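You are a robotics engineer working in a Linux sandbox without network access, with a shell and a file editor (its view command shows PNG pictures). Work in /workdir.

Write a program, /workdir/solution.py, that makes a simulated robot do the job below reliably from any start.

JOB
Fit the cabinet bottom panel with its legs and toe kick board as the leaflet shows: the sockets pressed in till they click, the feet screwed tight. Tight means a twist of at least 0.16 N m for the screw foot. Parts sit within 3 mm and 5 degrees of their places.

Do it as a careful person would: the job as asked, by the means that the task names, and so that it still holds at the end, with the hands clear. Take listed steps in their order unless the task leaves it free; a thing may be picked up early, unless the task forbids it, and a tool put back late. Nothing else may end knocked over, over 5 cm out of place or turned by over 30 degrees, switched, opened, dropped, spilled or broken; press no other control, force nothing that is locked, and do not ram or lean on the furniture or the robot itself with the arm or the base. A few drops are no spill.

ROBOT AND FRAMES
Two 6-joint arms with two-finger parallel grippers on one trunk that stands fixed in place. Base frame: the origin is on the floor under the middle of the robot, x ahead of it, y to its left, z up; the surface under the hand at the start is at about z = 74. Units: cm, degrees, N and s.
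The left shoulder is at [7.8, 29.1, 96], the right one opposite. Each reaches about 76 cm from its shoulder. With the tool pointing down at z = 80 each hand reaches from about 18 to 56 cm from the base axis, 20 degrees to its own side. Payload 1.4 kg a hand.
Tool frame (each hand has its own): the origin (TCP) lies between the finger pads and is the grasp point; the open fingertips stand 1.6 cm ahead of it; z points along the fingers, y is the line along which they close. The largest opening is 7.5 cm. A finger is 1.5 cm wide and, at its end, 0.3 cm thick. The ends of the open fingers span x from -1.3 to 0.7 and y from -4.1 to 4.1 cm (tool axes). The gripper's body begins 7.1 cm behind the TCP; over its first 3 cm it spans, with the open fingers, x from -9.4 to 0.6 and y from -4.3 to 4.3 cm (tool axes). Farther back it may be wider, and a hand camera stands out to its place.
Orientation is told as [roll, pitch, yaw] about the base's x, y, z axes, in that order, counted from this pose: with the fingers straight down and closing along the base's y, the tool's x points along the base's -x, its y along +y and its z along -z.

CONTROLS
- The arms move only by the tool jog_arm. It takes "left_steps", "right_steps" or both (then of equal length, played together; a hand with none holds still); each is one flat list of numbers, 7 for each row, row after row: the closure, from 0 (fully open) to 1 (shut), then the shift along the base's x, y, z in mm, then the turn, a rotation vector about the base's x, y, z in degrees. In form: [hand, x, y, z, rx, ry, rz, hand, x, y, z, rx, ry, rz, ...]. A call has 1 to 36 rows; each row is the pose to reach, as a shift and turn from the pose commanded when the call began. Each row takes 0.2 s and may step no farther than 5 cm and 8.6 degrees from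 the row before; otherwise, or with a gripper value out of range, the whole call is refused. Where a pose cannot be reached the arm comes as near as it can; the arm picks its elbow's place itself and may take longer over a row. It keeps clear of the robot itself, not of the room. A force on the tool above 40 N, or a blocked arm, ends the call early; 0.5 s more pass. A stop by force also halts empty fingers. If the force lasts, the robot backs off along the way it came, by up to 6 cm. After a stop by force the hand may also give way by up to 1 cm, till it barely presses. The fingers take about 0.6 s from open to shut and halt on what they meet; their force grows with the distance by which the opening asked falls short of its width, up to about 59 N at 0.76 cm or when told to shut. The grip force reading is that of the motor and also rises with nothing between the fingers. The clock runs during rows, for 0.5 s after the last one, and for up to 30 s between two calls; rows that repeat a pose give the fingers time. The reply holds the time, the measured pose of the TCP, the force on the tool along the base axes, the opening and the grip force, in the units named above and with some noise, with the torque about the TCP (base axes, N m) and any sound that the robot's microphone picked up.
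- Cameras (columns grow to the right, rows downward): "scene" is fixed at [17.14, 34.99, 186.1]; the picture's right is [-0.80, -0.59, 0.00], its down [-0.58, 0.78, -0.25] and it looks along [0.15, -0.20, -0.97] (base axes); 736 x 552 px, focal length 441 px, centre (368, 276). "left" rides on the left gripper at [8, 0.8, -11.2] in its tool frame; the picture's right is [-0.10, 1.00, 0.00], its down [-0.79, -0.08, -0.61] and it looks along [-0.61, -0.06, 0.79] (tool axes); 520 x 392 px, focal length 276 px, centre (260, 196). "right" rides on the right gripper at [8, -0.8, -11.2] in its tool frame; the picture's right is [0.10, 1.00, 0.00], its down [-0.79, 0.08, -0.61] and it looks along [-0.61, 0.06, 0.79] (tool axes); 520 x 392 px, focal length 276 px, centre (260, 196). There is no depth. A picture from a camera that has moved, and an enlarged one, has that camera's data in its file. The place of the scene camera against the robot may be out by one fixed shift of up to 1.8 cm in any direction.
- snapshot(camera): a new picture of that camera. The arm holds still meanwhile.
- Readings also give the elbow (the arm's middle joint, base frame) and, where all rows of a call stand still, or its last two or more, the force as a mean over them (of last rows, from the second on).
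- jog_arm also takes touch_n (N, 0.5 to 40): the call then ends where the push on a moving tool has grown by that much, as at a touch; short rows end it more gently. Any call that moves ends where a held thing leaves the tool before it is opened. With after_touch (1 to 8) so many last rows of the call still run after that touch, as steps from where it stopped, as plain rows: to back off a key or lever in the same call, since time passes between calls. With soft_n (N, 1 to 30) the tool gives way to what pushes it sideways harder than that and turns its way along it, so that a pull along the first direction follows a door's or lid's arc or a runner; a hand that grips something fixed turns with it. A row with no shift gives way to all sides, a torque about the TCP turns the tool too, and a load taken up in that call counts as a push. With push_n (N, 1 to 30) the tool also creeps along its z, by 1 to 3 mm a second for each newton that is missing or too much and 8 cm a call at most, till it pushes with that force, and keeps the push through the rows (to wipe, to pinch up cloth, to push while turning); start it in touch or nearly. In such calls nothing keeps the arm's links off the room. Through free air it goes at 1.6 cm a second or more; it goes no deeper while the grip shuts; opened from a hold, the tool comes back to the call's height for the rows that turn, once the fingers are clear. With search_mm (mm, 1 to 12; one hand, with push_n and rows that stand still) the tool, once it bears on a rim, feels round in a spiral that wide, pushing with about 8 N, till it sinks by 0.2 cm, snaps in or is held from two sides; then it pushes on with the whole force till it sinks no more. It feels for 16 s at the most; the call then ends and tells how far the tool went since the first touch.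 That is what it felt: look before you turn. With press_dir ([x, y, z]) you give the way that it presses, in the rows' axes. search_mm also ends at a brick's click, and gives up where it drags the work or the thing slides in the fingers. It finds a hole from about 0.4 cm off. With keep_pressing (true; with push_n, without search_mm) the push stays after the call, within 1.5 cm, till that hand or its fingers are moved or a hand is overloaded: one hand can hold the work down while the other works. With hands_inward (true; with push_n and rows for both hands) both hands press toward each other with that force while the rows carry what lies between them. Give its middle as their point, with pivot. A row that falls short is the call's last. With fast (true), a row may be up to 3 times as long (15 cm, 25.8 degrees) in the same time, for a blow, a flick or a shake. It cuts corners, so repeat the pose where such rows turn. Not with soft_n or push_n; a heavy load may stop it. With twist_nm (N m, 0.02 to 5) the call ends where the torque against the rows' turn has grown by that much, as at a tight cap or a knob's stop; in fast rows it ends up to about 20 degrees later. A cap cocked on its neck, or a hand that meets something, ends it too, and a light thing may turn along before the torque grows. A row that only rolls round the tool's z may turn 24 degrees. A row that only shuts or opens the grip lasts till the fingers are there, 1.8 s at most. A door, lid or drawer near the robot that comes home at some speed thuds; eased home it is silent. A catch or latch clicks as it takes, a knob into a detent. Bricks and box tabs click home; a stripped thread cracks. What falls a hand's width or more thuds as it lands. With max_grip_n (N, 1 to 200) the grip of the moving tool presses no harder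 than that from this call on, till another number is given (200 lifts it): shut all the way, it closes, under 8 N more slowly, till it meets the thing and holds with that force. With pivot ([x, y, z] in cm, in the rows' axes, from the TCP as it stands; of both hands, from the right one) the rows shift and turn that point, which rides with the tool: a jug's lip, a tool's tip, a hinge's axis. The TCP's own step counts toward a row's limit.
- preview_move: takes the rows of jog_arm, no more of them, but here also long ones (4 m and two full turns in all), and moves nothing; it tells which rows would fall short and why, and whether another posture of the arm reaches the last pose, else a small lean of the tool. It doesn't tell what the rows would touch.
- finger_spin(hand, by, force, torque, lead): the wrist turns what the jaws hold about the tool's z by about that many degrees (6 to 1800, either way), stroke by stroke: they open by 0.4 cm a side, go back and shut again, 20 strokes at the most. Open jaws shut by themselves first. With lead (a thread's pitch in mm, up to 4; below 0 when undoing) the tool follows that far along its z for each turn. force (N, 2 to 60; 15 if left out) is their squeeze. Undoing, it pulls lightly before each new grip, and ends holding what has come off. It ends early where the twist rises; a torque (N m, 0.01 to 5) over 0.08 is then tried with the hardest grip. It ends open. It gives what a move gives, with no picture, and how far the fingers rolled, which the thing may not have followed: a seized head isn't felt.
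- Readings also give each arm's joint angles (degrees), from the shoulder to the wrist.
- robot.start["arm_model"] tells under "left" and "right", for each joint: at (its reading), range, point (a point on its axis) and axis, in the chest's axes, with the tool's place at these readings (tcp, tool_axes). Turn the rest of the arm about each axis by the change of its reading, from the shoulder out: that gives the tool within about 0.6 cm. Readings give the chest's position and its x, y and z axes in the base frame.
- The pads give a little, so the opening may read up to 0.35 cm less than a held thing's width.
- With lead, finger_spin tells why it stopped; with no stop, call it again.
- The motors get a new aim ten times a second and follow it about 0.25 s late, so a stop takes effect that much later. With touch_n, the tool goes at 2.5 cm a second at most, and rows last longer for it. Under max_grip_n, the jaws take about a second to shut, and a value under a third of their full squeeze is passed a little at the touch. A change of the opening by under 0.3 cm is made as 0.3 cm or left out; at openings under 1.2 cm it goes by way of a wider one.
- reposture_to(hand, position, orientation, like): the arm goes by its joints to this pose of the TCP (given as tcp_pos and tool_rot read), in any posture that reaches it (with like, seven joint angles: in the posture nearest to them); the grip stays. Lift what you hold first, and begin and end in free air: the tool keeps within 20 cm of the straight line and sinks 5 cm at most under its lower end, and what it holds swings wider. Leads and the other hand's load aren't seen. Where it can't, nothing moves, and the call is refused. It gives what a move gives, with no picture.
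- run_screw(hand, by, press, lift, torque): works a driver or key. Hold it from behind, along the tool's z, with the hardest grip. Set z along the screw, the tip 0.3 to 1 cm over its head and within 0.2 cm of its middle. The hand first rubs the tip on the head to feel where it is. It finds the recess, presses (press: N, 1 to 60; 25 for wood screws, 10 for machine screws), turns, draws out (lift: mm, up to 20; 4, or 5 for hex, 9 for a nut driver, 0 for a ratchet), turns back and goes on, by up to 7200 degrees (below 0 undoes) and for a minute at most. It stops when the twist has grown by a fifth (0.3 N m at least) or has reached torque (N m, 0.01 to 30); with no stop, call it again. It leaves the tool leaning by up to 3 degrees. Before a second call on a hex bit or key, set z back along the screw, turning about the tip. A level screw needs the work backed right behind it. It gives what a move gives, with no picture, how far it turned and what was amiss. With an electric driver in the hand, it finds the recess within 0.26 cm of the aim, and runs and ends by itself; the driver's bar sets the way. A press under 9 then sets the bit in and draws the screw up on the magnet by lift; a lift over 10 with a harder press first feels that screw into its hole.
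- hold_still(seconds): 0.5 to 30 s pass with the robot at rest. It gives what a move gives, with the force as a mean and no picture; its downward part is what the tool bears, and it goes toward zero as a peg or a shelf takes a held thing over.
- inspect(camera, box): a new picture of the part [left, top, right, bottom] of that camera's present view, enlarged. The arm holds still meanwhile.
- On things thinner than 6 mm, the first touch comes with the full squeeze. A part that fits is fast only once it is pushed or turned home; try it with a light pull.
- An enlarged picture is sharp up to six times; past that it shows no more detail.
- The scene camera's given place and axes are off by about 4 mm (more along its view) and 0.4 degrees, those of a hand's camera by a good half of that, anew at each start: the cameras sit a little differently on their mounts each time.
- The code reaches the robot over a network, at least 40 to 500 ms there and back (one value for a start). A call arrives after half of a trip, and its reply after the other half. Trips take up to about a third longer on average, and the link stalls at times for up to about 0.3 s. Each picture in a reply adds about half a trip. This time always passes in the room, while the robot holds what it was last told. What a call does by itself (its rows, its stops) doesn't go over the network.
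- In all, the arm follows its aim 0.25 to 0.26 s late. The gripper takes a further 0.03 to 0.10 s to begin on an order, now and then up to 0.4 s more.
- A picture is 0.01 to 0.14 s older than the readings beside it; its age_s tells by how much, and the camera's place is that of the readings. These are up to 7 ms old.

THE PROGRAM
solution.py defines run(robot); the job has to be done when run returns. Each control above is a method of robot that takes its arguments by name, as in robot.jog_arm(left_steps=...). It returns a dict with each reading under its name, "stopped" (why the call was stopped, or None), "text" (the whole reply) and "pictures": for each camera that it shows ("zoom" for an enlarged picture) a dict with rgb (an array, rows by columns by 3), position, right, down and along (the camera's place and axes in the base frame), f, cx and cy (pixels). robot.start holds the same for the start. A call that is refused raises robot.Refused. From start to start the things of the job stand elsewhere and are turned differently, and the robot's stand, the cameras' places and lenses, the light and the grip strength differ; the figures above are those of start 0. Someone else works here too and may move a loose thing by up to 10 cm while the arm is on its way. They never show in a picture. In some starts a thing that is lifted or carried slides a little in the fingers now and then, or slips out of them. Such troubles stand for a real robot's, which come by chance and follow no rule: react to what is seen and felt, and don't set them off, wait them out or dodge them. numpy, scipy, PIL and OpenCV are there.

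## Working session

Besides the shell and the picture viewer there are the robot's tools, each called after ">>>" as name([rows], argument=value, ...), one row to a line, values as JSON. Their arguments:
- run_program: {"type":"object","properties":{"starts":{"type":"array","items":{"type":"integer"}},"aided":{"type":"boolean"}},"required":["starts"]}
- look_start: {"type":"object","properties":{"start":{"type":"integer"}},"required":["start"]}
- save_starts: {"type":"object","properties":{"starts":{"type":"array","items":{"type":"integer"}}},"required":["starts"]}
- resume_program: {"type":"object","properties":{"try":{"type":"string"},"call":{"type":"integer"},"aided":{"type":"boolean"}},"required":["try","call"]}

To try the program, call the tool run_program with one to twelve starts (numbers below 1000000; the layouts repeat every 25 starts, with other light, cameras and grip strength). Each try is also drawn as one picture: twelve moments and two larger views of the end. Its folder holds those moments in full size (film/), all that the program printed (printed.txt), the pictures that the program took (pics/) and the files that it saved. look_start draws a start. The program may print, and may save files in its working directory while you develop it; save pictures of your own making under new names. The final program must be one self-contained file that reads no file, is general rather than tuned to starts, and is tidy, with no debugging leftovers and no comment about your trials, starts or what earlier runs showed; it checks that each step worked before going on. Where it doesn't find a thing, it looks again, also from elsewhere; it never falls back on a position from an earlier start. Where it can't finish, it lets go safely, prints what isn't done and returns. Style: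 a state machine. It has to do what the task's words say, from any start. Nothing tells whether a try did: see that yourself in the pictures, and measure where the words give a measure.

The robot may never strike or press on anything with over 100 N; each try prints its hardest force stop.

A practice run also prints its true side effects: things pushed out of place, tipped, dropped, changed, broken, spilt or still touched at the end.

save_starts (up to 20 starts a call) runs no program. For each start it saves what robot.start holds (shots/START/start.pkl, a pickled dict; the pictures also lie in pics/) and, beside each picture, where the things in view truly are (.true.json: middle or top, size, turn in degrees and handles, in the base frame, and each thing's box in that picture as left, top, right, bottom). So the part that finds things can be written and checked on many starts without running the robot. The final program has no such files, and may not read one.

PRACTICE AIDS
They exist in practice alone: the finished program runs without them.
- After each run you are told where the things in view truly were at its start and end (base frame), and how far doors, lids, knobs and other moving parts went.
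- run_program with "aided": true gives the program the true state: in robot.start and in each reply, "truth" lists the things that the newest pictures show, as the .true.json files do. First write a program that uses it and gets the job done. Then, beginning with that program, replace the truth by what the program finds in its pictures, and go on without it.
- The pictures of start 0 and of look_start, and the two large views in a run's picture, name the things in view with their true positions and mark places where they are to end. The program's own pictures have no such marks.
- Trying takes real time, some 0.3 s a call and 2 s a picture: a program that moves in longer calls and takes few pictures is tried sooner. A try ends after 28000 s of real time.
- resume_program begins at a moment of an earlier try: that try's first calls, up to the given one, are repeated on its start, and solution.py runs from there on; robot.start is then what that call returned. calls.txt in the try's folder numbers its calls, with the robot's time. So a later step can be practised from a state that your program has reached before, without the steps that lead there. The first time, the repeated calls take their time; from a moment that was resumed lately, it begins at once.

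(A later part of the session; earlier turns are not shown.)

```bash
cd /workdir && sed -n 330,665p src/70_job.py
```

```text
        arm.line(shifted(tool, LIFT * UP))
        self.grip.check()
        debug('  lifted', step_between(shifted(tool, LIFT * UP), arm.tool), 'F %.1f' % arm.pressing())
        if arm.pressing() < -3:
            raise Setback(f'the {part.kind.name} does not come free')
        part.sunk = False
        self.grip.refit(arm.look(), self.world)
        return State.CARRY

    def redirect(self, direct):
        """Gives the held part a new goal: its seat (if direct), a stop, or else the place that it came from."""
        grip, part, world, (kind, station) = self.grip, self.part, self.world, self.steps[0]
        held = self.move._replace(grip=inv(grip.held))
        if part.kind is kind:
            _, move = world.best_move(self.arms, [part], world.seats(kind, station), held, direct) or (part, None)
        else:
            move = world.aside(self.arms, part, world.obstacles(part), held)
        self.move = move or held._replace(target=part.frame, final=False)
        grip.goal = self.move.target
        debug('  replanned', self.move.final, grip.goal[:3, 3])

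    def carry(self):
        """Takes the part over its goal, or to a stop if it has slid so that the hand can't work there."""
        grip, arm = self.grip, self.grip.arm
        rise = self.part.kind.rise if self.move.final else LIFT
        tools, slid = grip.tool_for()[None], step_between(self.move.grip, inv(grip.held))
        if (norm(slid[:3]) > 0.7 or norm(slid[3:]) > 8) and np.isinf(
                posture_costs(arm, tools, rise) + crowding_costs(arm, tools, [grip.hold], rise, self.obstacles())):
            self.redirect(direct=not self.part.failures)
            rise = self.part.kind.rise if self.move.final else LIFT
        spare = [more for more in (2, 1.3, 0.6) if joint_margin(arm.joints_near(grip.tool_for(rise + more))) > 12]
        travel(arm, grip.tool_for(rise + max(spare, default=0)), self.obstacles(), grip.load)
        grip.check()
        debug('  arrived', step_between(grip.tool_for(rise + max(spare, default=0)), arm.tool), spare[:1], arm.joints)
        return State.LINE_UP if self.move.final else State.SET_DOWN

    def set_down(self):
        grip, part, world = self.grip, self.part, self.world
        if grip.hold.pad != PAST_TIPS:
            grip.refit(grip.arm.look(), world)
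            grip.arm.line(grip.tool_for(0.7))
            if grip.press(-0.1, 2, 5, (0, 0)) > 0.5 and len(world.lumps) < 5 and grip.goal is not part.frame:
                world.lumps.append((LUMP, pose(apply(grip.goal, part.kind.shape.middle) * [1, 1, 0] + TABLE_Z * UP)))
                grip.arm.line(shifted(grip.arm.tool, LIFT * UP))
                self.redirect(direct=False)
                return State.CARRY
        grip.let_go()
        self.grip = None
        part.frame, part.sunk, part.examined, part.read_from, part.shunned = grip.goal, False, part.kind is BOARDS, [], []
        part.set_downs += 1
        view = self.arm.look()
        score, _ = world.evidence([view], part.shape, part.frame, part)
        debug('  put %.2f' % score, part.middle, truth_of(self, part))
        keep('put', view, [(part.shape, part.frame)])
        return State.CHOOSE if score > 0.5 or part.kind is BOARDS else self.lose(part, view)

    # ---- fitting a part

    def line_up(self):
        """Holds the part just over its seat, as a camera sees both."""
        grip, world, (kind, station) = self.grip, self.world, self.steps[0]
        seat, hover = inv(world.panel) @ self.move.target, grip.entry.touch + (1.0 if kind is BOARDS else 0.6)
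        under = world.fitted.get((UNDERNEATH.get(kind.name), station))
        grip.arm.settle()
        for look in range(3):
            view = grip.arm.look()
            grip.refit(view, world)
            panel = self.follow_board() if kind is BOARDS else self.see_panel(view)
            grip.goal = (world.panel if panel is None else panel) @ seat
            self.move = self.move._replace(target=world.panel @ seat)
            if under:
                grip.goal = shifted(grip.goal, self.mouth_shift(view, under, grip.goal))
            off = grip.offset - np.r_[hover * UP, 0, 0, 0]
            debug('  off', off, truth_of(self, grip.part, grip.frame))
            if look and norm(off[:3]) < 0.5 and norm(off[3:]) < 3:
                break
            if norm(off[:2]) > 1.5 and off[2] < 1.5:
                grip.arm.line(shifted(grip.arm.tool, 1.5 * UP))
                return State.CARRY
            grip.arm.line(*[grip.tool_for(hover + up) for up in (0.6 * off[2], 0)[int(off[2] < 1):]])
            grip.check()
        return State.ENTER

    def follow_board(self):
        """Takes from the scene camera how the board lies in the fingers, since the hand's camera sees neither end."""
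        frame = self.see_board(self.grip.frame)
        if frame is not None:
            self.grip.held = self.grip.trusted = inv(self.arm.tool) @ frame

    def mouth_shift(self, view, under, goal):
        """How far the top of the socket or leg that takes the held part lies beside the goal's axis."""
        shape = under.shape
        guess = pose(goal[:3, 3] + (under.frame[2, 3] - self.move.target[2, 3]) * UP, under.frame[:3, :3])
        things = [thing for thing in self.world.things(under) if thing[0].colour == 'black' and norm(thing[1][:2, 3] - guess[:2, 3]) > 2]
        hidden = view.mask(things + [(self.part.kind.shape, self.grip.frame)], 3)
        found = fit(view, shape, guess, [0.15, 0.15, 0.03, 1.5, 1.5, 0.2] if under.kind is LEGS else [0.15, 0.15, 0.03, 0.2, 0.2, 1], hidden, 0.4)
        shift = (apply(found.frame, shape.corners.max(0) * UP) - goal[:3, 3]) * [1, 1, 0]
        debug('  mouth', shift, step_between(guess, found.frame), '%.2f %.2f %.2f' % found[2:])
        keep('mouth', view, [(shape, found.frame), (self.part.kind.shape, self.grip.frame)], hidden)
        return shift if found.support > 0.4 else np.zeros(3)

    def enter(self):
        """Feels the part into its hole, in another manner at each try."""
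        grip, kind, entry, tries = self.grip, self.part.kind, self.grip.entry, self.entries
        yaw = {'socket': 2 + tries / 2, 'leg': 6 + tries, 'board': 0.5}.get(kind.name, 0)
        ways, grip.arm.heard = grip.dips(self.obstacles()), ''
        way = ways[tries // 2 % len(ways)]
        if kind.name not in RIM_TOUCH or grip.feel_rim(-RIM_TOUCH[kind.name] * way):
            if tries >= MOST_ENTRIES:
                raise Setback(f'the {kind.name} does not go in')
            if tries % 2:
                grip.spiral((0.9 + 0.06 * tries, 0.3), (1, 2), yaw, 33)
            elif kind is SOCKETS or (kind is FEET and not tries):
                grip.spiral((0.15 + 0.08 * tries, 0.6), (0, 3), yaw, 24)
            else:
                grip.tilt_in(way, yaw)
                if grip.offset[2] > entry.inside:
                    grip.spiral((0.6, 0.3), (2, 2), yaw, 14)
        if norm(grip.offset[:2]) < 1.0:
            grip.press(max(grip.offset[2] - 0.3, entry.touch - 1), entry.force, place=(0, 0) if kind is FEET else None)
        inside = grip.offset[2] < entry.inside and norm(grip.offset[:2]) < 0.9 and (kind is not FEET or grip.offset[2] > 0.6)
        debug('  ENTRY', kind.name, tries, '%.2f' % grip.offset[2], 'IN' if inside else 'OUT', grip.arm.heard)
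        return State.PRESS_HOME if inside or (kind is SOCKETS and (tries or grip.arm.heard)) else self.draw_back()

    def draw_back(self):
        """Lifts the part off its hole for another try."""
        self.grip.press(self.grip.entry.touch + (0.8 if self.part.kind is FEET else 1.3), 0, 8)
        self.entries += 1
        if self.entries > MOST_ENTRIES + 1:
            raise Setback(f'the {self.part.kind.name} does not go home')
        return State.LINE_UP

    def press_home(self):
        grip, kind = self.grip, self.part.kind
        if kind is SOCKETS:
            for force in (18, 23, 27, 31, 35) if grip.offset[2] < grip.entry.inside else (18, 25):
                if grip.arm.aim_known and not grip.arm.heard:
                    grip.press(grip.offset[2], force)
            if not grip.arm.heard:
                return self.draw_back()
        elif kind is not FEET:
            for force in (2, 2, 2, 2, 4, 7, 11):
                if grip.offset[2] > 0.25:
                    grip.press(max(grip.offset[2] - 2, -0.2), force)
            if grip.offset[2] > 0.45:
                if kind is LEGS:
                    grip.take_anew()
                return self.draw_back()
        if kind is CLIPS:
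            self.true_clip()
        elif kind is BOARDS:
            self.true_board()
        grip.let_go()
        self.grip = None
        return State.VERIFY_BOARD if kind is BOARDS else State.VERIFY

    def true_board(self):
        """Swings the held board on its clips till its ends are flush with the panel."""
        grip, height, place = self.grip, self.grip.offset[2], self.grip.offset[:2]
        for _ in range(5):
            frame = self.see_board(grip.frame)
            error = 0 if frame is None else (inv(self.world.seats(BOARDS, 2)[0]) @ frame)[0, 3]
            if abs(error) < 0.07:
                return
            place = place - np.clip(error, -0.6, 0.6) * grip.goal[:2, 0]
            grip.press(height, 0.3, 2, place)

    def true_clip(self):
        """Turns the held clip till its eye points straight to the front."""
        grip, world = self.grip, self.world
        for _ in range(4):
            view = grip.arm.look()
            grip.refit(view, world)
            self.see_panel(view)
            error = wrapped(yaw_of(grip.frame) - yaw_of(world.panel) - 180)
            debug('  clip error %.1f' % error, truth_of(self, grip.part, grip.frame))
            if abs(error) < 0.7:
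                return
            grip.goal = grip.goal @ turn('z', -error)
            grip.press(grip.offset[2], 0.5, 2)

    def verify(self):
        """Looks whether the part sits on its seat."""
        part, world, (kind, station) = self.part, self.world, self.steps[0]
        seat, clicked = inv(world.panel) @ self.move.target, kind is SOCKETS and self.arm.heard
        raised = pose(1.25 * UP * (kind is FEET))
        for bearing in (None, 90, -90):
            view = self.arm.look() if bearing is None else self.look_at(part.middle, (26, 32), 45, bearing)
            if view:
                self.see_panel(view)
                part.frame, part.sunk = world.panel @ seat @ raised, bool(kind.sunk)
                score, weight = world.evidence([view], part.shape, part.frame, part)
                debug('  verify %.2f %.2f' % (score, weight), part.middle, truth_of(self, part))
                keep('verify', view, [(kind.shape, part.frame)])
                if clicked or score > 0.45:
                    world.loose.remove(part)
                    world.fitted[kind.name, station] = part
                    if kind is not FEET:
                        self.steps.pop(0)
                    return State.CHOOSE
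        return self.lose(part)

    def verify_board(self):
        """Looks, with the hands clear, whether the board stands on its seat."""
        part, world = self.part, self.world
        for arm in self.arms:
            self.park(arm)
        part.frame = world.seats(BOARDS, 2)[0]
        frame = self.see_board(part.frame)
        if frame is None:
            return self.lose(part)
        error = step_between(world.seats(BOARDS, 2)[0], frame)
        if norm(error[:2]) < 0.2 and abs(error[5]) < 1:
            world.loose.remove(part)
            world.fitted['board', 2] = part
            self.steps.pop(0)
            return State.CHOOSE
        part.frame, part.examined = frame, True
        part.seated = abs(error[:3] @ frame[:3, 1]) < 0.3 and norm(error[:2]) < 1.2 and abs(error[5]) < 1
        self.setbacks += 1
        return State.CHOOSE if self.setbacks < MOST_SETBACKS else self.give_up('the board does not stay in its place')

    def screw(self):
        """Turns a foot in, stroke by stroke, and tightens it."""
        part, world, (kind, station) = self.part, self.world, self.steps[0]
        arm, grips = choose_stroke(self.arms, part.frame, world.obstacles(part))
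        if not arm:
            choice = self.clear_way([part])
            if not choice:
                return self.give_up('there is no room to turn a foot')
            self.part, self.move = choice
            return State.APPROACH
        hold, point = FEET.holds[0], part.frame[:3, 3]
        self.use(arm)
        arm.open_to(hold.width + hold.play)
        travel(arm, backed_off(part.frame @ grips[0]), self.obstacles())
        view = arm.look()
        self.see_panel(view)
        hidden = world.hiding(view, part.shape, part.frame, part)
        found = fit(view, part.shape, part.frame, [0.3, 0.3, 0.2, 1, 1, 0.1], hidden, 0.6)
        debug('  stroke', arm.name, 7.5 * (len(grips) - 1), 'tilt %.0f' % lean_of(grips[0] @ turn('x', 180)), step_between(part.frame, found.frame), '%.2f %.2f %.2f' % found[2:])
        keep('foot', view, [(FOOT, found.frame)], hidden)
        foot = shifted(part.frame, (found.frame[:3, 3] - part.frame[:3, 3]) * [0.5, 0.5, 0] * (found.support > 0.5))
        lowest = world.seats(kind, station)[0][2, 3]

        def aims(tools, force):
            return [arm.aim_for(foot @ tool, -force * UP, foot[:3, 3]) for tool in tools]

        arm.line(backed_off(foot @ grips[0], 0.5), foot @ grips[0])
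        free_twist, turns = 0.1, 0.0
        while turns < 9:
            arm.work_fingers(0)
            if not grips_something(arm, hold):
                raise Setback('the fingers missed the foot')
            stopped = arm.play(aims(grips[1:], 3), twist_nm=0.25)
            reached = int(np.argmin([norm(step_between(foot @ grip, arm.tool)[3:]) for grip in grips]))
            turns += reached * 7.5 / 360
            debug('  turned %.2f' % turns, 'twist', arm.twist, step_between(foot @ grips[reached], arm.tool), 'F %.1f' % arm.pressing(), arm.width, stopped and stopped[:60])
            if stopped and self.tighten(foot, max(TIGHT_TWIST, free_twist + 0.28)):
                arm.work_fingers(hold.width + hold.play)
                arm.line(backed_off(arm.tool))
                part.frame = shifted(part.frame, (lowest - part.frame[2, 3]) * UP)
                self.steps.pop(0)
                return State.CHOOSE
            free_twist = free_twist if stopped else arm.twist
            part.frame = shifted(part.frame, -min(0.2 * reached * 7.5 / 360, part.frame[2, 3] - lowest) * UP)
            foot[2, 3] = part.frame[2, 3]
            arm.open_to(6.0)
            arm.play(aims([grips[reached]] * 2, 0))
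            if arm.play(aims(grips[reached::-2], 0) + aims(grips[:1], 0), fast=True):
                raise Setback('the hand was stopped on its way round the foot')
            arm.settle()
        del world.fitted[kind.name, station]
        world.loose.append(part)
        raise Setback('the foot does not get tight')

    def tighten(self, foot, twist):
        """Turns the held foot on by single degrees; whether the twist has come up."""
        arm = self.arm
        tool, point = arm.tool, pose(foot[:3, 3])
        for angle in range(1, 22):
            arm.play([arm.aim_for(point @ turn('z', -angle) @ inv(point) @ tool, -min(4 * angle, 8) * UP, foot[:3, 3])])
            debug('  tighten', angle, arm.twist, 'F %.1f' % arm.pressing(), step_between(tool, arm.tool))
            if arm.twist >= twist:
                arm.play([arm.joints_at(arm.tool)] * 2)
                return True
        return False

    # ---- after a setback, and at the end

    def recover(self):
        """Gets the hand clear; a part that it still holds is put back, one that it has lost is looked for."""
        arm, grip, part = self.arm, self.grip, self.part
        if grip and grips_something(arm, grip.hold):
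            part.failures, grip.mishaps = part.failures + 1, grip.mishaps + 1
            arm.settle()
            if grip.mishaps < 4:
                arm.line(shifted(arm.tool, LIFT * UP))
                self.redirect(direct=False)
                return State.CARRY
            if grip.mishaps < 6:
                grip.lower()
        self.grip, arm.weight = None, 0.0
        place = grip and apply(grip.frame, part.kind.shape.middle)
        arm.work_fingers(min(max(arm.width, self.move.hold.width if self.move else 0) + 1.5, FULL_OPENING))
        arm.line(backed_off(arm.tool, 0.7 if arm.tool[2, 3] < TABLE_Z + 14 else 0.1))
        arm.reposture(arm.aim)
        if not self.world:
            self.calibrated = []
            return State.FIND_PANEL
        if len(self.calibrated) < 2:
            return State.CALIBRATE
        if grip:
            part.frame = grip.frame
            if self.move.final and norm((place - self.move.target[:3, 3])[:2]) < 2.5:
                arm.heard = ''
                return State.VERIFY_BOARD if part.kind is BOARDS else State.VERIFY
        return self.lose(part) if part in self.world.loose else State.CHOOSE

    def finish(self):
        """Puts down what a hand still holds, takes the hands clear and tells what is left to do."""
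        if self.grip:
            grip, self.grip.goal = self.grip, self.part.frame
            travel(grip.arm, grip.tool_for(LIFT), self.obstacles(), grip.load)
            grip.press(0, 2, 8, (0, 0))
            grip.let_go()
            self.grip = None
        if self.world:
            for arm in self.arms:
                self.park(arm)
        self.report()
        return State.DONE


def run(robot):
    Job(robot).run()
```

```bash
cd /workdir && cat src/40_arm.py src/30_vision.py
```

```text
# ---------------------------------------------------------------- the arms

FINGERS_DOWN = np.diag([-1.0, 1.0, -1.0])
JOINT_LOW = np.array([-148, -88, 25, -88, 2, -118.0])
JOINT_HIGH = np.array([173, 118, 175, 88, 178, 118.0])
JOINT_POINTS = np.array([[0, 0, 0], [2, 0, 0], [2, 0, 26.4], [26.5, 0, 32.4], [26.5, 0, 25], [26.5, 0, 25]])
STIFFNESS = np.radians([80, 80, 80, 10, 10, 10])        # N m per degree
DEAD_BAND = 0.28                                        # degrees that friction holds a joint off its aim
LOAD_SHARE = 0.42                                       # of the links' give, what a push at the hand brings out
FULL_OPENING = 7.5
# What the readings miss: joint offsets, give of the links (degrees per N m), place of the base, camera mount.
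ERROR_MEAN = np.r_[np.zeros(6), 0.07, 0.07, 0.07, 0.55, 0.7, 0.6, np.zeros(12)]
ERROR_SPREAD = np.r_[[2.0] * 6, 0.01, 0.1, 0.1, 0.3, 0.3, 0.01, [1.5] * 3, 0.2, 0.2, 0.6, [0.04] * 3, [0.25] * 3]


class Setback(Exception):
    """A step did not go as planned."""


def tool_axes(heading, tilt=0):
    """Fingers down, then swung out by tilt toward the heading."""
    return rot_about('z', heading) @ rot_about('y', -np.asarray(tilt)) @ FINGERS_DOWN


def shoulder(side):
    return np.array([6.0, 30.0 * side, 96.0])


def joints_for(side, tools):
    """The six joint angles that bring the tool to each pose; out of reach the elbow is straight."""
    wrist = (tools @ [-4.4, 0, -16.63, 1])[..., :3] - shoulder(side)
    ahead, fingers = unit(wrist * [1, 1, 0]), tools[..., :3, 2]
    across = np.cross(UP, ahead)
    pitch = np.arctan2((fingers * ahead).sum(-1), fingers[..., 2]) % (2 * np.pi)
    out, up = (wrist * ahead).sum(-1) - 2 - 7.4 * np.sin(pitch), wrist[..., 2] - 7.4 * np.cos(pitch)
    upper, fore, reach = 26.4, np.hypot(24.5, 6), np.hypot(out, up)
    raised = np.arccos(np.clip((upper ** 2 + reach ** 2 - fore ** 2) / (2 * upper * reach), -1, 1))
    bent = np.arccos(np.clip((upper ** 2 + fore ** 2 - reach ** 2) / (2 * upper * fore), -1, 1))
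    lift, elbow = np.pi / 2 - np.arctan2(up, out) - raised, np.pi - bent + np.arctan2(6, 24.5)
    hinge = np.cross(np.sin(pitch)[..., None] * ahead + np.cos(pitch)[..., None] * UP, across)
    back = -tools[..., :3, 0]
    roll = np.arctan2(-(np.cross(hinge, back) * fingers).sum(-1), (hinge * back).sum(-1))
    swing = np.arcsin(np.clip((fingers * across).sum(-1), -1, 1))
    return np.degrees(np.stack([-side * np.arctan2(wrist[..., 1], wrist[..., 0]), lift, elbow,
                                pitch - lift - elbow, np.pi / 2 + side * swing, side * roll], -1))


def unstretched(joints, least):
    """Draws the hand in till the elbow has this bend at least; near a straight elbow the force readings run wild."""
    return joints + np.maximum(least - joints[..., 2:3], 0) * np.array([0, -0.49, 1, -0.51, 0, 0])


def joint_margin(joints):
    return np.minimum(joints - JOINT_LOW, JOINT_HIGH - joints).min(-1)


def linkage(side, joints):
    """The tool's pose, and a point and the direction of each joint's axis."""
    axes = np.array([[0, 0, -side], [0, 1, 0], [0, 1, 0], [0, 1, 0], [side, 0, 0], [0, 0, side]], float)
    frame, points, directions = pose(shoulder(side)), [], []
    for point, axis, turned in zip(JOINT_POINTS, axes, rot(axes * (joints - [0, 0, 90, 90, 90, 0])[:, None])):
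        points.append(apply(frame, point))
        directions.append(frame[:3, :3] @ axis)
        frame = frame @ pose(point - turned @ point, turned)
    return frame @ pose([22.1, 0, 8.37], FINGERS_DOWN), np.array(points), np.array(directions)


def jacobian(side, joints, point):
    """Joint torques (N m) for each unit of force (N) at a point and of torque."""
    _, points, directions = linkage(side, joints)
    return np.c_[np.cross(directions, point - points) / 100, directions]


def weight_torques(side, joints):
    tool, points, directions = linkage(side, joints)
    links = [((points[1] + points[2]) / 2, 1.2, 1), ((points[2] + points[3]) / 2, 0.9, 2),
             (points[4], 0.4, 3), (apply(tool, [-4, 0, -10]), 0.7, 5)]
    return sum((np.cross(middle - points, -0.0981 * mass * UP) * directions).sum(1) * (np.arange(6) <= last)
               for middle, mass, last in links)


def true_tool(side, joints, errors, load=0.0):
    """Where the tool really is at these joint readings, while the joints bear down with load (N m)."""
    bent = joints + errors[:6] + errors[6:12] * (weight_torques(side, joints) - LOAD_SHARE * load)
    return nudged(np.eye(4), errors[12:18]) @ linkage(side, bent)[0]


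class Arm:
    """One arm with its gripper and camera: knows its true pose and moves it."""

    def __init__(self, robot, name):
        self.robot, self.name, self.side = robot, name, 1 if name == 'left' else -1
        self.errors, self.mount, self.white = ERROR_MEAN.copy(), np.eye(4), None
        self.closure, self.weight, self.parked, self.aim_known, self.heard = 0.0, 0.0, False, False, ''
        self.take(robot.start)
        self.aim = self.ordered = self.joints

    def take(self, reply):
        axes = Rotation.from_euler('xyz', reply[self.name + '_tool_rot'], degrees=True).as_matrix() @ FINGERS_DOWN
        self.reading = pose(reply[self.name + '_tcp_pos'], axes)
        self.joints = joints_for(self.side, self.reading)
        self.width, self.twist = reply[self.name + '_grip_width'], reply[self.name + '_wrist_torque'][2]
        self.heard += str(reply.get('heard') or '')
        if reply.get('stopped'):
            self.aim, self.ordered, self.aim_known = self.joints, self.joints, False

    @property
    def load(self):
        """The torques with which the joints press on something, beyond their friction."""
        lag = self.aim - self.joints
        return STIFFNESS * (lag - np.clip(lag, -DEAD_BAND, DEAD_BAND))

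    @property
    def tool(self):
        return true_tool(self.side, self.joints, self.errors, self.load)

    @property
    def lagging(self):
        lag = step_between(self.reading, linkage(self.side, self.aim)[0])
        return norm(lag[:3]) > 1.3 or norm(lag[3:]) > 3

    def pressing(self):
        """The force with which the tool presses down."""
        slopes = jacobian(self.side, self.joints, self.reading[:3, 3])
        return -np.linalg.lstsq(slopes[:, :3], self.load, rcond=None)[0][2]

    def joints_near(self, tools):
        """The joint readings for tool poses, but for the give of the links."""
        return joints_for(self.side, inv(nudged(np.eye(4), self.errors[12:18])) @ tools) - self.errors[:6]

    def joints_at(self, tool):
        """The joint readings at which the tool really has this pose."""
        joints = self.joints_near(tool)
        return unstretched(joints - self.errors[6:12] * weight_torques(self.side, joints), JOINT_LOW[2] + 1)

    def aim_for(self, tool, force, point):
        """The joint aims at which the tool has this pose while it presses with a force at a point."""
        joints = self.joints_at(tool)
        torques = jacobian(self.side, joints + self.errors[:6], point)[:, :3] @ force
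        return joints + torques * (1 / STIFFNESS + LOAD_SHARE * self.errors[6:12])

    def order_for(self, aim):
        """The joint angles to ask for, so that the weight in the hand brings the arm down to this aim."""
        return aim + self.weight * jacobian(self.side, aim, linkage(self.side, aim)[0][:3, 3])[:, 2] / STIFFNESS

    def strides(self, path):
        """For each step along a path of joint angles: the tool's shift, its swing, and the turn of lift or elbow."""
        poses = [linkage(self.side, joints)[0] for joints in path]
        steps = np.array([step_between(a, b) for a, b in zip(poses, poses[1:])])
        return np.c_[norm(steps[:, :3]), norm(steps[:, 3:]), abs(np.diff(path, axis=0))[:, 1:3].max(1)]

    def play(self, aims, joint_step=90.0, **options):
        """Runs through joint aims, a row or more each; returns why it was stopped, if it was."""
        self.parked = False
        widest, done = 25 if options.get('fast') else 8.5, 0
        orders = [self.ordered, *map(self.order_for, aims)]
        counts = (self.strides(orders) / [0.54 * widest, 0.96 * widest, joint_step]).max(1).astype(int) + 1
        aims, orders = (np.concatenate([path[:1]] + [np.linspace(a, b, n + 1)[1:] for a, b, n in zip(path, path[1:], counts)])
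                        for path in ([self.aim, *aims], orders))
        poses = [linkage(self.side, order)[0] for order in orders]
        while done < len(poses) - 1:
            rows = [np.zeros(6)]
            for tool in poses[done + 1:done + 37]:
                row = step_between(poses[done], tool)
                if len(rows) > 1 and (norm(row[3:]) > 170 or norm(row[3:] - rows[-1][3:]) > widest):
                    break
                rows.append(row)
            steps = [float(x) for row in rows[1:] for x in (self.closure, *10 * row[:3], *row[3:])]
            reply = self.robot.jog_arm(**{self.name + '_steps': steps}, **options)
            done += len(rows) - 1
            self.aim, self.ordered = aims[done], orders[done]
            self.take(reply)
            if reply['stopped']:
                return reply['stopped']
        return None

    def paced(self, path, shift, swing):
        """Rows of at most this shift and swing along a path of joint aims from the present one, eased at both ends."""
        path = np.array([self.aim, *path])
        fine = np.concatenate([np.linspace(a, b, int(abs(b - a).max() / 4) + 2)[1:] for a, b in zip(path, path[1:])])
        fine = np.r_[path[:1], fine]
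        length = np.r_[0, np.cumsum((self.strides(fine) / [shift, swing, 1.7 * shift]).max(1) + 1e-6)]
        for count in itertools.count(1):
            row = np.arange(count)
            strides = np.minimum(1, np.minimum(1.8 * (row + 1), 0.3 * (count - row) ** 2) / shift)
            if strides.sum() >= length[-1]:
                marks = np.cumsum(strides) / strides.sum() * length[-1]
                return list(np.stack([np.interp(marks, length, column) for column in fine.T], -1))

    def follow(self, path, shift=4.0, swing=7.5):
        """Moves through free air along joint readings, the last of them landed with friction allowed for."""
        before = path[max(len(path) - 3, 0)] if len(path) > 1 else self.joints
        last = path[-1] + np.clip(path[-1] - before, -0.6 * DEAD_BAND, 0.6 * DEAD_BAND)
        stopped = self.play(self.paced([*path[:-1], last], shift, swing), **({'fast': True} if swing > 8 else {}))
        if stopped:
            raise Setback(f'the {self.name} arm was stopped: {stopped}')

    def line(self, *tools):
        """Moves the tool along straight lines."""
        path = []
        for start, end in zip([self.tool, *tools], tools):
            step = step_between(start, end)
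            count = int(max(norm(step[:3]) / 2, norm(step[3:]) / 10)) + 1
            path += [self.joints_at(nudged(start, step * (k + 1) / count)) for k in range(count)]
        self.follow(path, 2.0)

    def reposture(self, joints):
        """Goes straight to these joint readings, which also makes the aim known again."""
        order = self.order_for(joints)
        tool = linkage(self.side, order)[0]
        angles = Rotation.from_matrix(tool[:3, :3] @ FINGERS_DOWN).as_euler('xyz', degrees=True)
        reply = self.robot.reposture_to(hand=self.name, position=tool[:3, 3].tolist(), orientation=angles.tolist(),
                                        like=np.insert(joints, 2, 0).tolist())
        self.aim, self.ordered, self.aim_known = joints, order, True
        self.take(reply)

    def settle(self):
        """After a stop the robot's aim is only roughly known; this sets it anew."""
        if not self.aim_known:
            self.reposture(self.aim)

    @property
    def parking(self):
        return pose([8, 55 * self.side, 100], tool_axes(85 * self.side))

    def open_to(self, width):
        """Sets the opening for the next move."""
        self.closure = float(np.clip(1 - width / FULL_OPENING, 0, 1))

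    def work_fingers(self, width):
        self.open_to(width)
        self.play([self.aim] * 2)

    def view_of(self, picture):
        """A picture of the hand's camera with its true pose, and the gripper marked as hiding things."""
        tool = self.tool
        view = View(picture, self.white, tool @ nudged(np.eye(4), self.errors[18:]) @ self.mount @ inv(self.reading))
        grow = int(0.2 * view.pixels_per_cm(tool[:3, 3]))
        view.hidden = (view.mask([(fingertips(self.width), tool)], grow // 2 + 1)
                       | view.mask([(gripper_body(self.width), tool)], grow * 2))
        return view

    def mark_in(self, view):
        """Marks what this arm hides in the view of another camera."""
        joints = apply(nudged(np.eye(4), self.errors[12:18]), linkage(self.side, self.joints + self.errors[:6])[1])
        links = np.linspace(joints[1:4], joints[2:5], 10).reshape(-1, 3)
        hand, radii = hand_points(self.width)
        for point, radius in zip(np.r_[links, apply(self.tool, hand)], np.r_[np.full(len(links), 6.5), radii + 1.2]):
            cv2.circle(view.hidden, view.project(point).astype(int).tolist(), int(radius * view.pixels_per_cm(point)), 1, -1)

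    def look(self):
        return self.view_of(self.robot.snapshot(camera=self.name)['pictures'][self.name])

    def zoom(self, view, point, span):
        """An enlarged picture about span (cm) high round a point of the present view."""
        return self.view_of(self.robot.inspect(camera=self.name, box=view.box(point, span))['pictures']['zoom'])


# ---------------------------------------------------------------- pictures

Fit = namedtuple('Fit', 'frame information support cover score')


class View:
    """One picture, the pose of its camera, and the colour that white has in it."""

    def __init__(self, picture, white=None, correction=np.eye(4)):
        axes = np.array([picture['right'], picture['down'], picture['along']], float).T
        self.frame = correction @ pose(picture['position'], Rotation.from_matrix(axes).as_matrix())
        self.focal, self.centre = picture['f'], np.array([picture['cx'], picture['cy']], float)
        self.rgb = np.asarray(picture['rgb'], np.float32)
        self.white = white
        self.hidden = np.zeros(self.rgb.shape[:2], np.uint8)
        self._colours = {}

    @property
    def eye(self):
        return self.frame[:3, 3]

    def project(self, points):
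        local = (np.asarray(points, float) - self.eye) @ self.frame[:3, :3]
        return self.centre + self.focal * local[..., :2] / np.maximum(local[..., 2:], 0.5)

    def lift(self, pixels, height):
        """Where the rays through these pixels pass a height."""
        flat = (np.asarray(pixels, float) - self.centre) / self.focal
        rays = flat @ self.frame[:3, :2].T + self.frame[:3, 2]
        return self.eye + rays * (height - self.eye[2]) / np.minimum(rays[..., 2:], -1e-3)

    def pixels_per_cm(self, point):
        return self.focal / max((point - self.eye) @ self.frame[:3, 2], 1.0)

    def shows(self, points, border=0):
        pixels = self.project(points)
        return ((pixels > border) & (pixels < np.array(self.hidden.shape[::-1]) - border)).all(-1)

    def box(self, point, span):
        """The part of the picture about span (cm) high round a point."""
        size = np.array(self.hidden.shape[::-1])
        half = size / 2 * np.clip(span * self.pixels_per_cm(point) / size[1], 1 / 6, 1)
        middle = np.clip(self.project(point), half, size - half)
        return [int(round(edge)) for edge in np.r_[middle - half, middle + half]]

    def colour(self, name):
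        """For each pixel, how much it looks like the named material."""
        if name not in self._colours:
            smooth = (cv2.GaussianBlur(self.rgb, (0, 0), 0.8) + 3) / (self.white + 3)
            red, green, blue = np.log(smooth).transpose(2, 0, 1)
            self._colours[name] = COLOURS[name](smooth.mean(-1), red - green, blue - green).astype(np.float32)
        return self._colours[name]

    def polygon(self, points, origin=(0, 0)):
        return cv2.convexHull(np.clip((self.project(points) - origin - 0.5) * 16, -1e6, 1e6).astype(np.int32))

    def paint(self, mask, shape, frame, origin=(0, 0)):
        """Marks what the shape covers in a mask whose corner lies at origin."""
        for solid in shape.solids:
            layer = cv2.fillConvexPoly(np.zeros_like(mask), self.polygon(apply(frame, solid.corners), origin), 1, shift=4)
            for hole in solid.holes:
                if hole.low[0, 2] <= solid.low[0, 2]:
                    near, far = (cv2.fillConvexPoly(np.zeros_like(mask), self.polygon(apply(frame, rim), origin), 1, shift=4)
                                 for rim in (hole.high, hole.low))
                    layer[near & far > 0] = 0
            mask |= layer
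        return mask

    def mask(self, things, grow=2):
        """The pixels that the robot or one of these (shape, pose) pairs hides."""
        mask = np.zeros_like(self.hidden)
        for shape, frame in things:
            if self.shows(apply(frame, shape.corners), -100).any():
                self.paint(mask, shape, frame)
        return cv2.dilate(mask, np.ones((2 * grow + 1,) * 2, np.uint8)) | self.hidden


COLOURS = {
    'white': lambda light, red, blue: ramp(light, 0.42, 0.6) * ramp(blue, -0.22, -0.12) * ramp(red, 0.2, 0.12),
    'black': lambda light, red, blue: ramp(light, 0.42, 0.3) * ramp(red - blue - 0.5 * ramp(light, 0.3, 0.08), 0.42, 0.22),
    'orange': lambda light, red, blue: ramp(red - blue + 0.8 * light, 1.08, 1.4) * ramp(red, 0.22, 0.32),
    'grey': lambda light, red, blue: ramp(red - blue, 0.3, 0.1) * ramp(light, 0.12, 0.22) * ramp(light, 0.85, 0.72),
    'brown': lambda light, red, blue: ramp(red + 0.6 * blue, 0.04, 0.1) * ramp(light, 0.58, 0.47) * ramp(red, 0.13, 0.2) * ramp(blue, -0.8, -0.6),
    'wood': lambda light, red, blue: ramp(blue, -0.13, -0.21) * ramp(light, 0.25, 0.35),
    'pink': lambda light, red, blue: ramp(red + 0.6 * blue, 0.025, 0.06) * ramp(light, 0.42, 0.52) * ramp(red, 0.4, 0.3),
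}


def sample(image, pixels):
    return map_coordinates(image, [pixels[..., 1] - 0.5, pixels[..., 0] - 0.5], order=1, mode='nearest')


def template(view, shape, frame):
    """The pixels that a shape covers, those in a band round it, and the corner of both."""
    band = max(2, round(0.25 * view.pixels_per_cm(apply(frame, shape.middle))))
    pixels = np.clip(view.project(apply(frame, shape.corners)), -400, 1100)
    origin = np.floor(pixels.min(0)).astype(int) - band - 1
    size = np.ceil(pixels.max(0)).astype(int) + band + 1 - origin
    inside = view.paint(np.zeros(size[::-1], np.uint8), shape, frame, origin)
    around = cv2.dilate(inside, cv2.getStructuringElement(cv2.MORPH_ELLIPSE, (2 * band + 1,) * 2)) - inside
    return inside.astype(np.float32), around.astype(np.float32), origin


def match(view, shape, frame, reach, hidden):
    """Slides a shape's outline over the picture, up to reach (cm) each way: best score and shift in pixels."""
    inside, around, origin = template(view, shape, frame)
    reach = int(reach * view.pixels_per_cm(apply(frame, shape.middle)))
    size = tuple(int(n) + 2 * reach for n in inside.shape[::-1])
    cut = np.float32([[1, 0, reach - origin[0]], [0, 1, reach - origin[1]]])
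    free = cv2.warpAffine((1 - hidden).astype(np.float32), cut, size, flags=cv2.INTER_NEAREST)
    colour = cv2.warpAffine(view.colour(shape.colour), cut, size, flags=cv2.INTER_NEAREST) * free
    inner, outer = (cv2.matchTemplate(colour, kernel, cv2.TM_CCORR)
                    / (0.9 * cv2.matchTemplate(free, kernel, cv2.TM_CCORR) + 0.1 * kernel.sum() + 1e-6)
                    for kernel in (inside, around))
    _, best, _, at = cv2.minMaxLoc(inner - 0.8 * outer)
    return best, np.array(at) - reach


def slid(view, shape, frame, shift):
    """The pose, moved at its height so that its picture moves by shift."""
    middle = apply(frame, shape.middle)
    return shifted(frame, view.lift(view.project(middle) + shift, middle[2]) - middle)


def find_edges(view, shape, frame, reach, hidden):
    """Pairs the shape's visible edge points with the steps in the picture near them."""
    points, outward, outline = shape.seen_from(apply(inv(frame), view.eye))
    pixels = view.project(apply(frame, points))
    normals = unit(view.project(apply(frame, points + 0.01 * outward)) - pixels)
    usable = view.shows(apply(frame, points), 3) & (sample(hidden, pixels) == 0)
    cover = usable[outline].mean() if outline.any() else 0.0
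    points, outline, pixels, normals = points[usable], outline[usable], pixels[usable], normals[usable]
    steps = np.arange(-reach - 2, reach + 2.1, 0.5)
    line = pixels[:, None] + steps[:, None] * normals[:, None]
    along = 0.7 * normals[:, None, ::-1] * [1, -1]
    profile = np.stack([sample(view.rgb[..., c], line + along) + sample(view.rgb[..., c], line - along)
                        for c in range(3)], -1) / 2
    slope = norm(profile[:, 5:-3] - profile[:, 3:-5]) / view.white.mean()
    own = sample(view.colour(shape.colour), line)
    before, after = own[:, :-8], own[:, 8:]
    fitting = np.where(outline[:, None], np.clip(before - after, 0, 1) + 0.24 * before, before * after)
    peak = (slope >= np.roll(slope, 1, 1)) & (slope >= np.roll(slope, -1, 1))
    peak[:, [0, -1]] = False
    merit = np.sqrt(slope) * fitting * peak * np.exp(-0.5 * (steps[4:-4] / reach) ** 2) * (sample(hidden, line[:, 4:-4]) == 0)
    row, best = np.arange(len(points)), np.clip(merit.argmax(1), 1, merit.shape[1] - 2)
    left, mid, right = (slope[row, best + k] for k in (-1, 0, 1))
    offset = steps[4:-4][best] + 0.5 * np.clip(0.5 * (left - right) / (left - 2 * mid + right - 1e-9), -1, 1)
    weight = ramp(mid, 0.015, 0.15) * ramp(fitting[row, best], 0.05, 0.4) * (merit[row, best] > 0)
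    return points, pixels + offset[:, None] * normals, normals, weight, outline, cover


def fit(view, shape, frame, spread, hidden=None, reach=0.5, axes=np.eye(3), expected=None):
    """Moves a pose till the shape's edges lie on those of the picture.

    spread: how far the pose may lie from the expected one, along and about the given axes.
    """
    hidden = view.hidden if hidden is None else hidden
    centred = pose(shape.middle)
    expected = (frame if expected is None else expected) @ centred
    both = np.kron(np.eye(2), axes)
    prior = both @ np.diag(1 / np.square(spread)) @ both.T
    scale = view.pixels_per_cm(apply(frame, shape.middle))
    reaches = np.round(np.geomspace(max(reach * scale, 3), 2, 5 if reach * scale > 5 else 3))
    for pixels in reaches:
        points, found, normals, strength, outline, cover = find_edges(view, shape, frame, pixels, hidden)
        if strength.sum() < 6:
            return Fit(frame, np.zeros((6, 6)), 0.0, cover, 0.0)
        tolerance = 0.22 * pixels
        for _ in range(4):
            world, middle = apply(frame, points), frame @ centred
            at = view.project(world)
            miss = ((found - at) * normals).sum(1)
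            local = np.c_[normals * view.focal, -(normals * (at - view.centre)).sum(1)]
            pull = local @ view.frame[:3, :3].T / ((world - view.eye) @ view.frame[:3, 2])[:, None]
            slopes = np.c_[pull, np.radians(np.cross(world - middle[:3, 3], pull))]
            weight = strength / (1 + (miss / tolerance) ** 2) / tolerance ** 2 * min(1, 60 / strength.sum())
            information = slopes.T @ (slopes * weight[:, None])
            step = np.linalg.solve(information + prior, slopes.T @ (weight * miss) - prior @ step_between(expected, middle))
            frame = nudged(middle, step) @ inv(centred)
    good = (abs(miss) < max(0.8, 0.06 * scale)) & (strength > 0.3)
    support = good[outline].mean() if outline.any() else 0.0
    return Fit(frame, information, support, cover, match(view, shape, frame, 0, hidden)[0])
```

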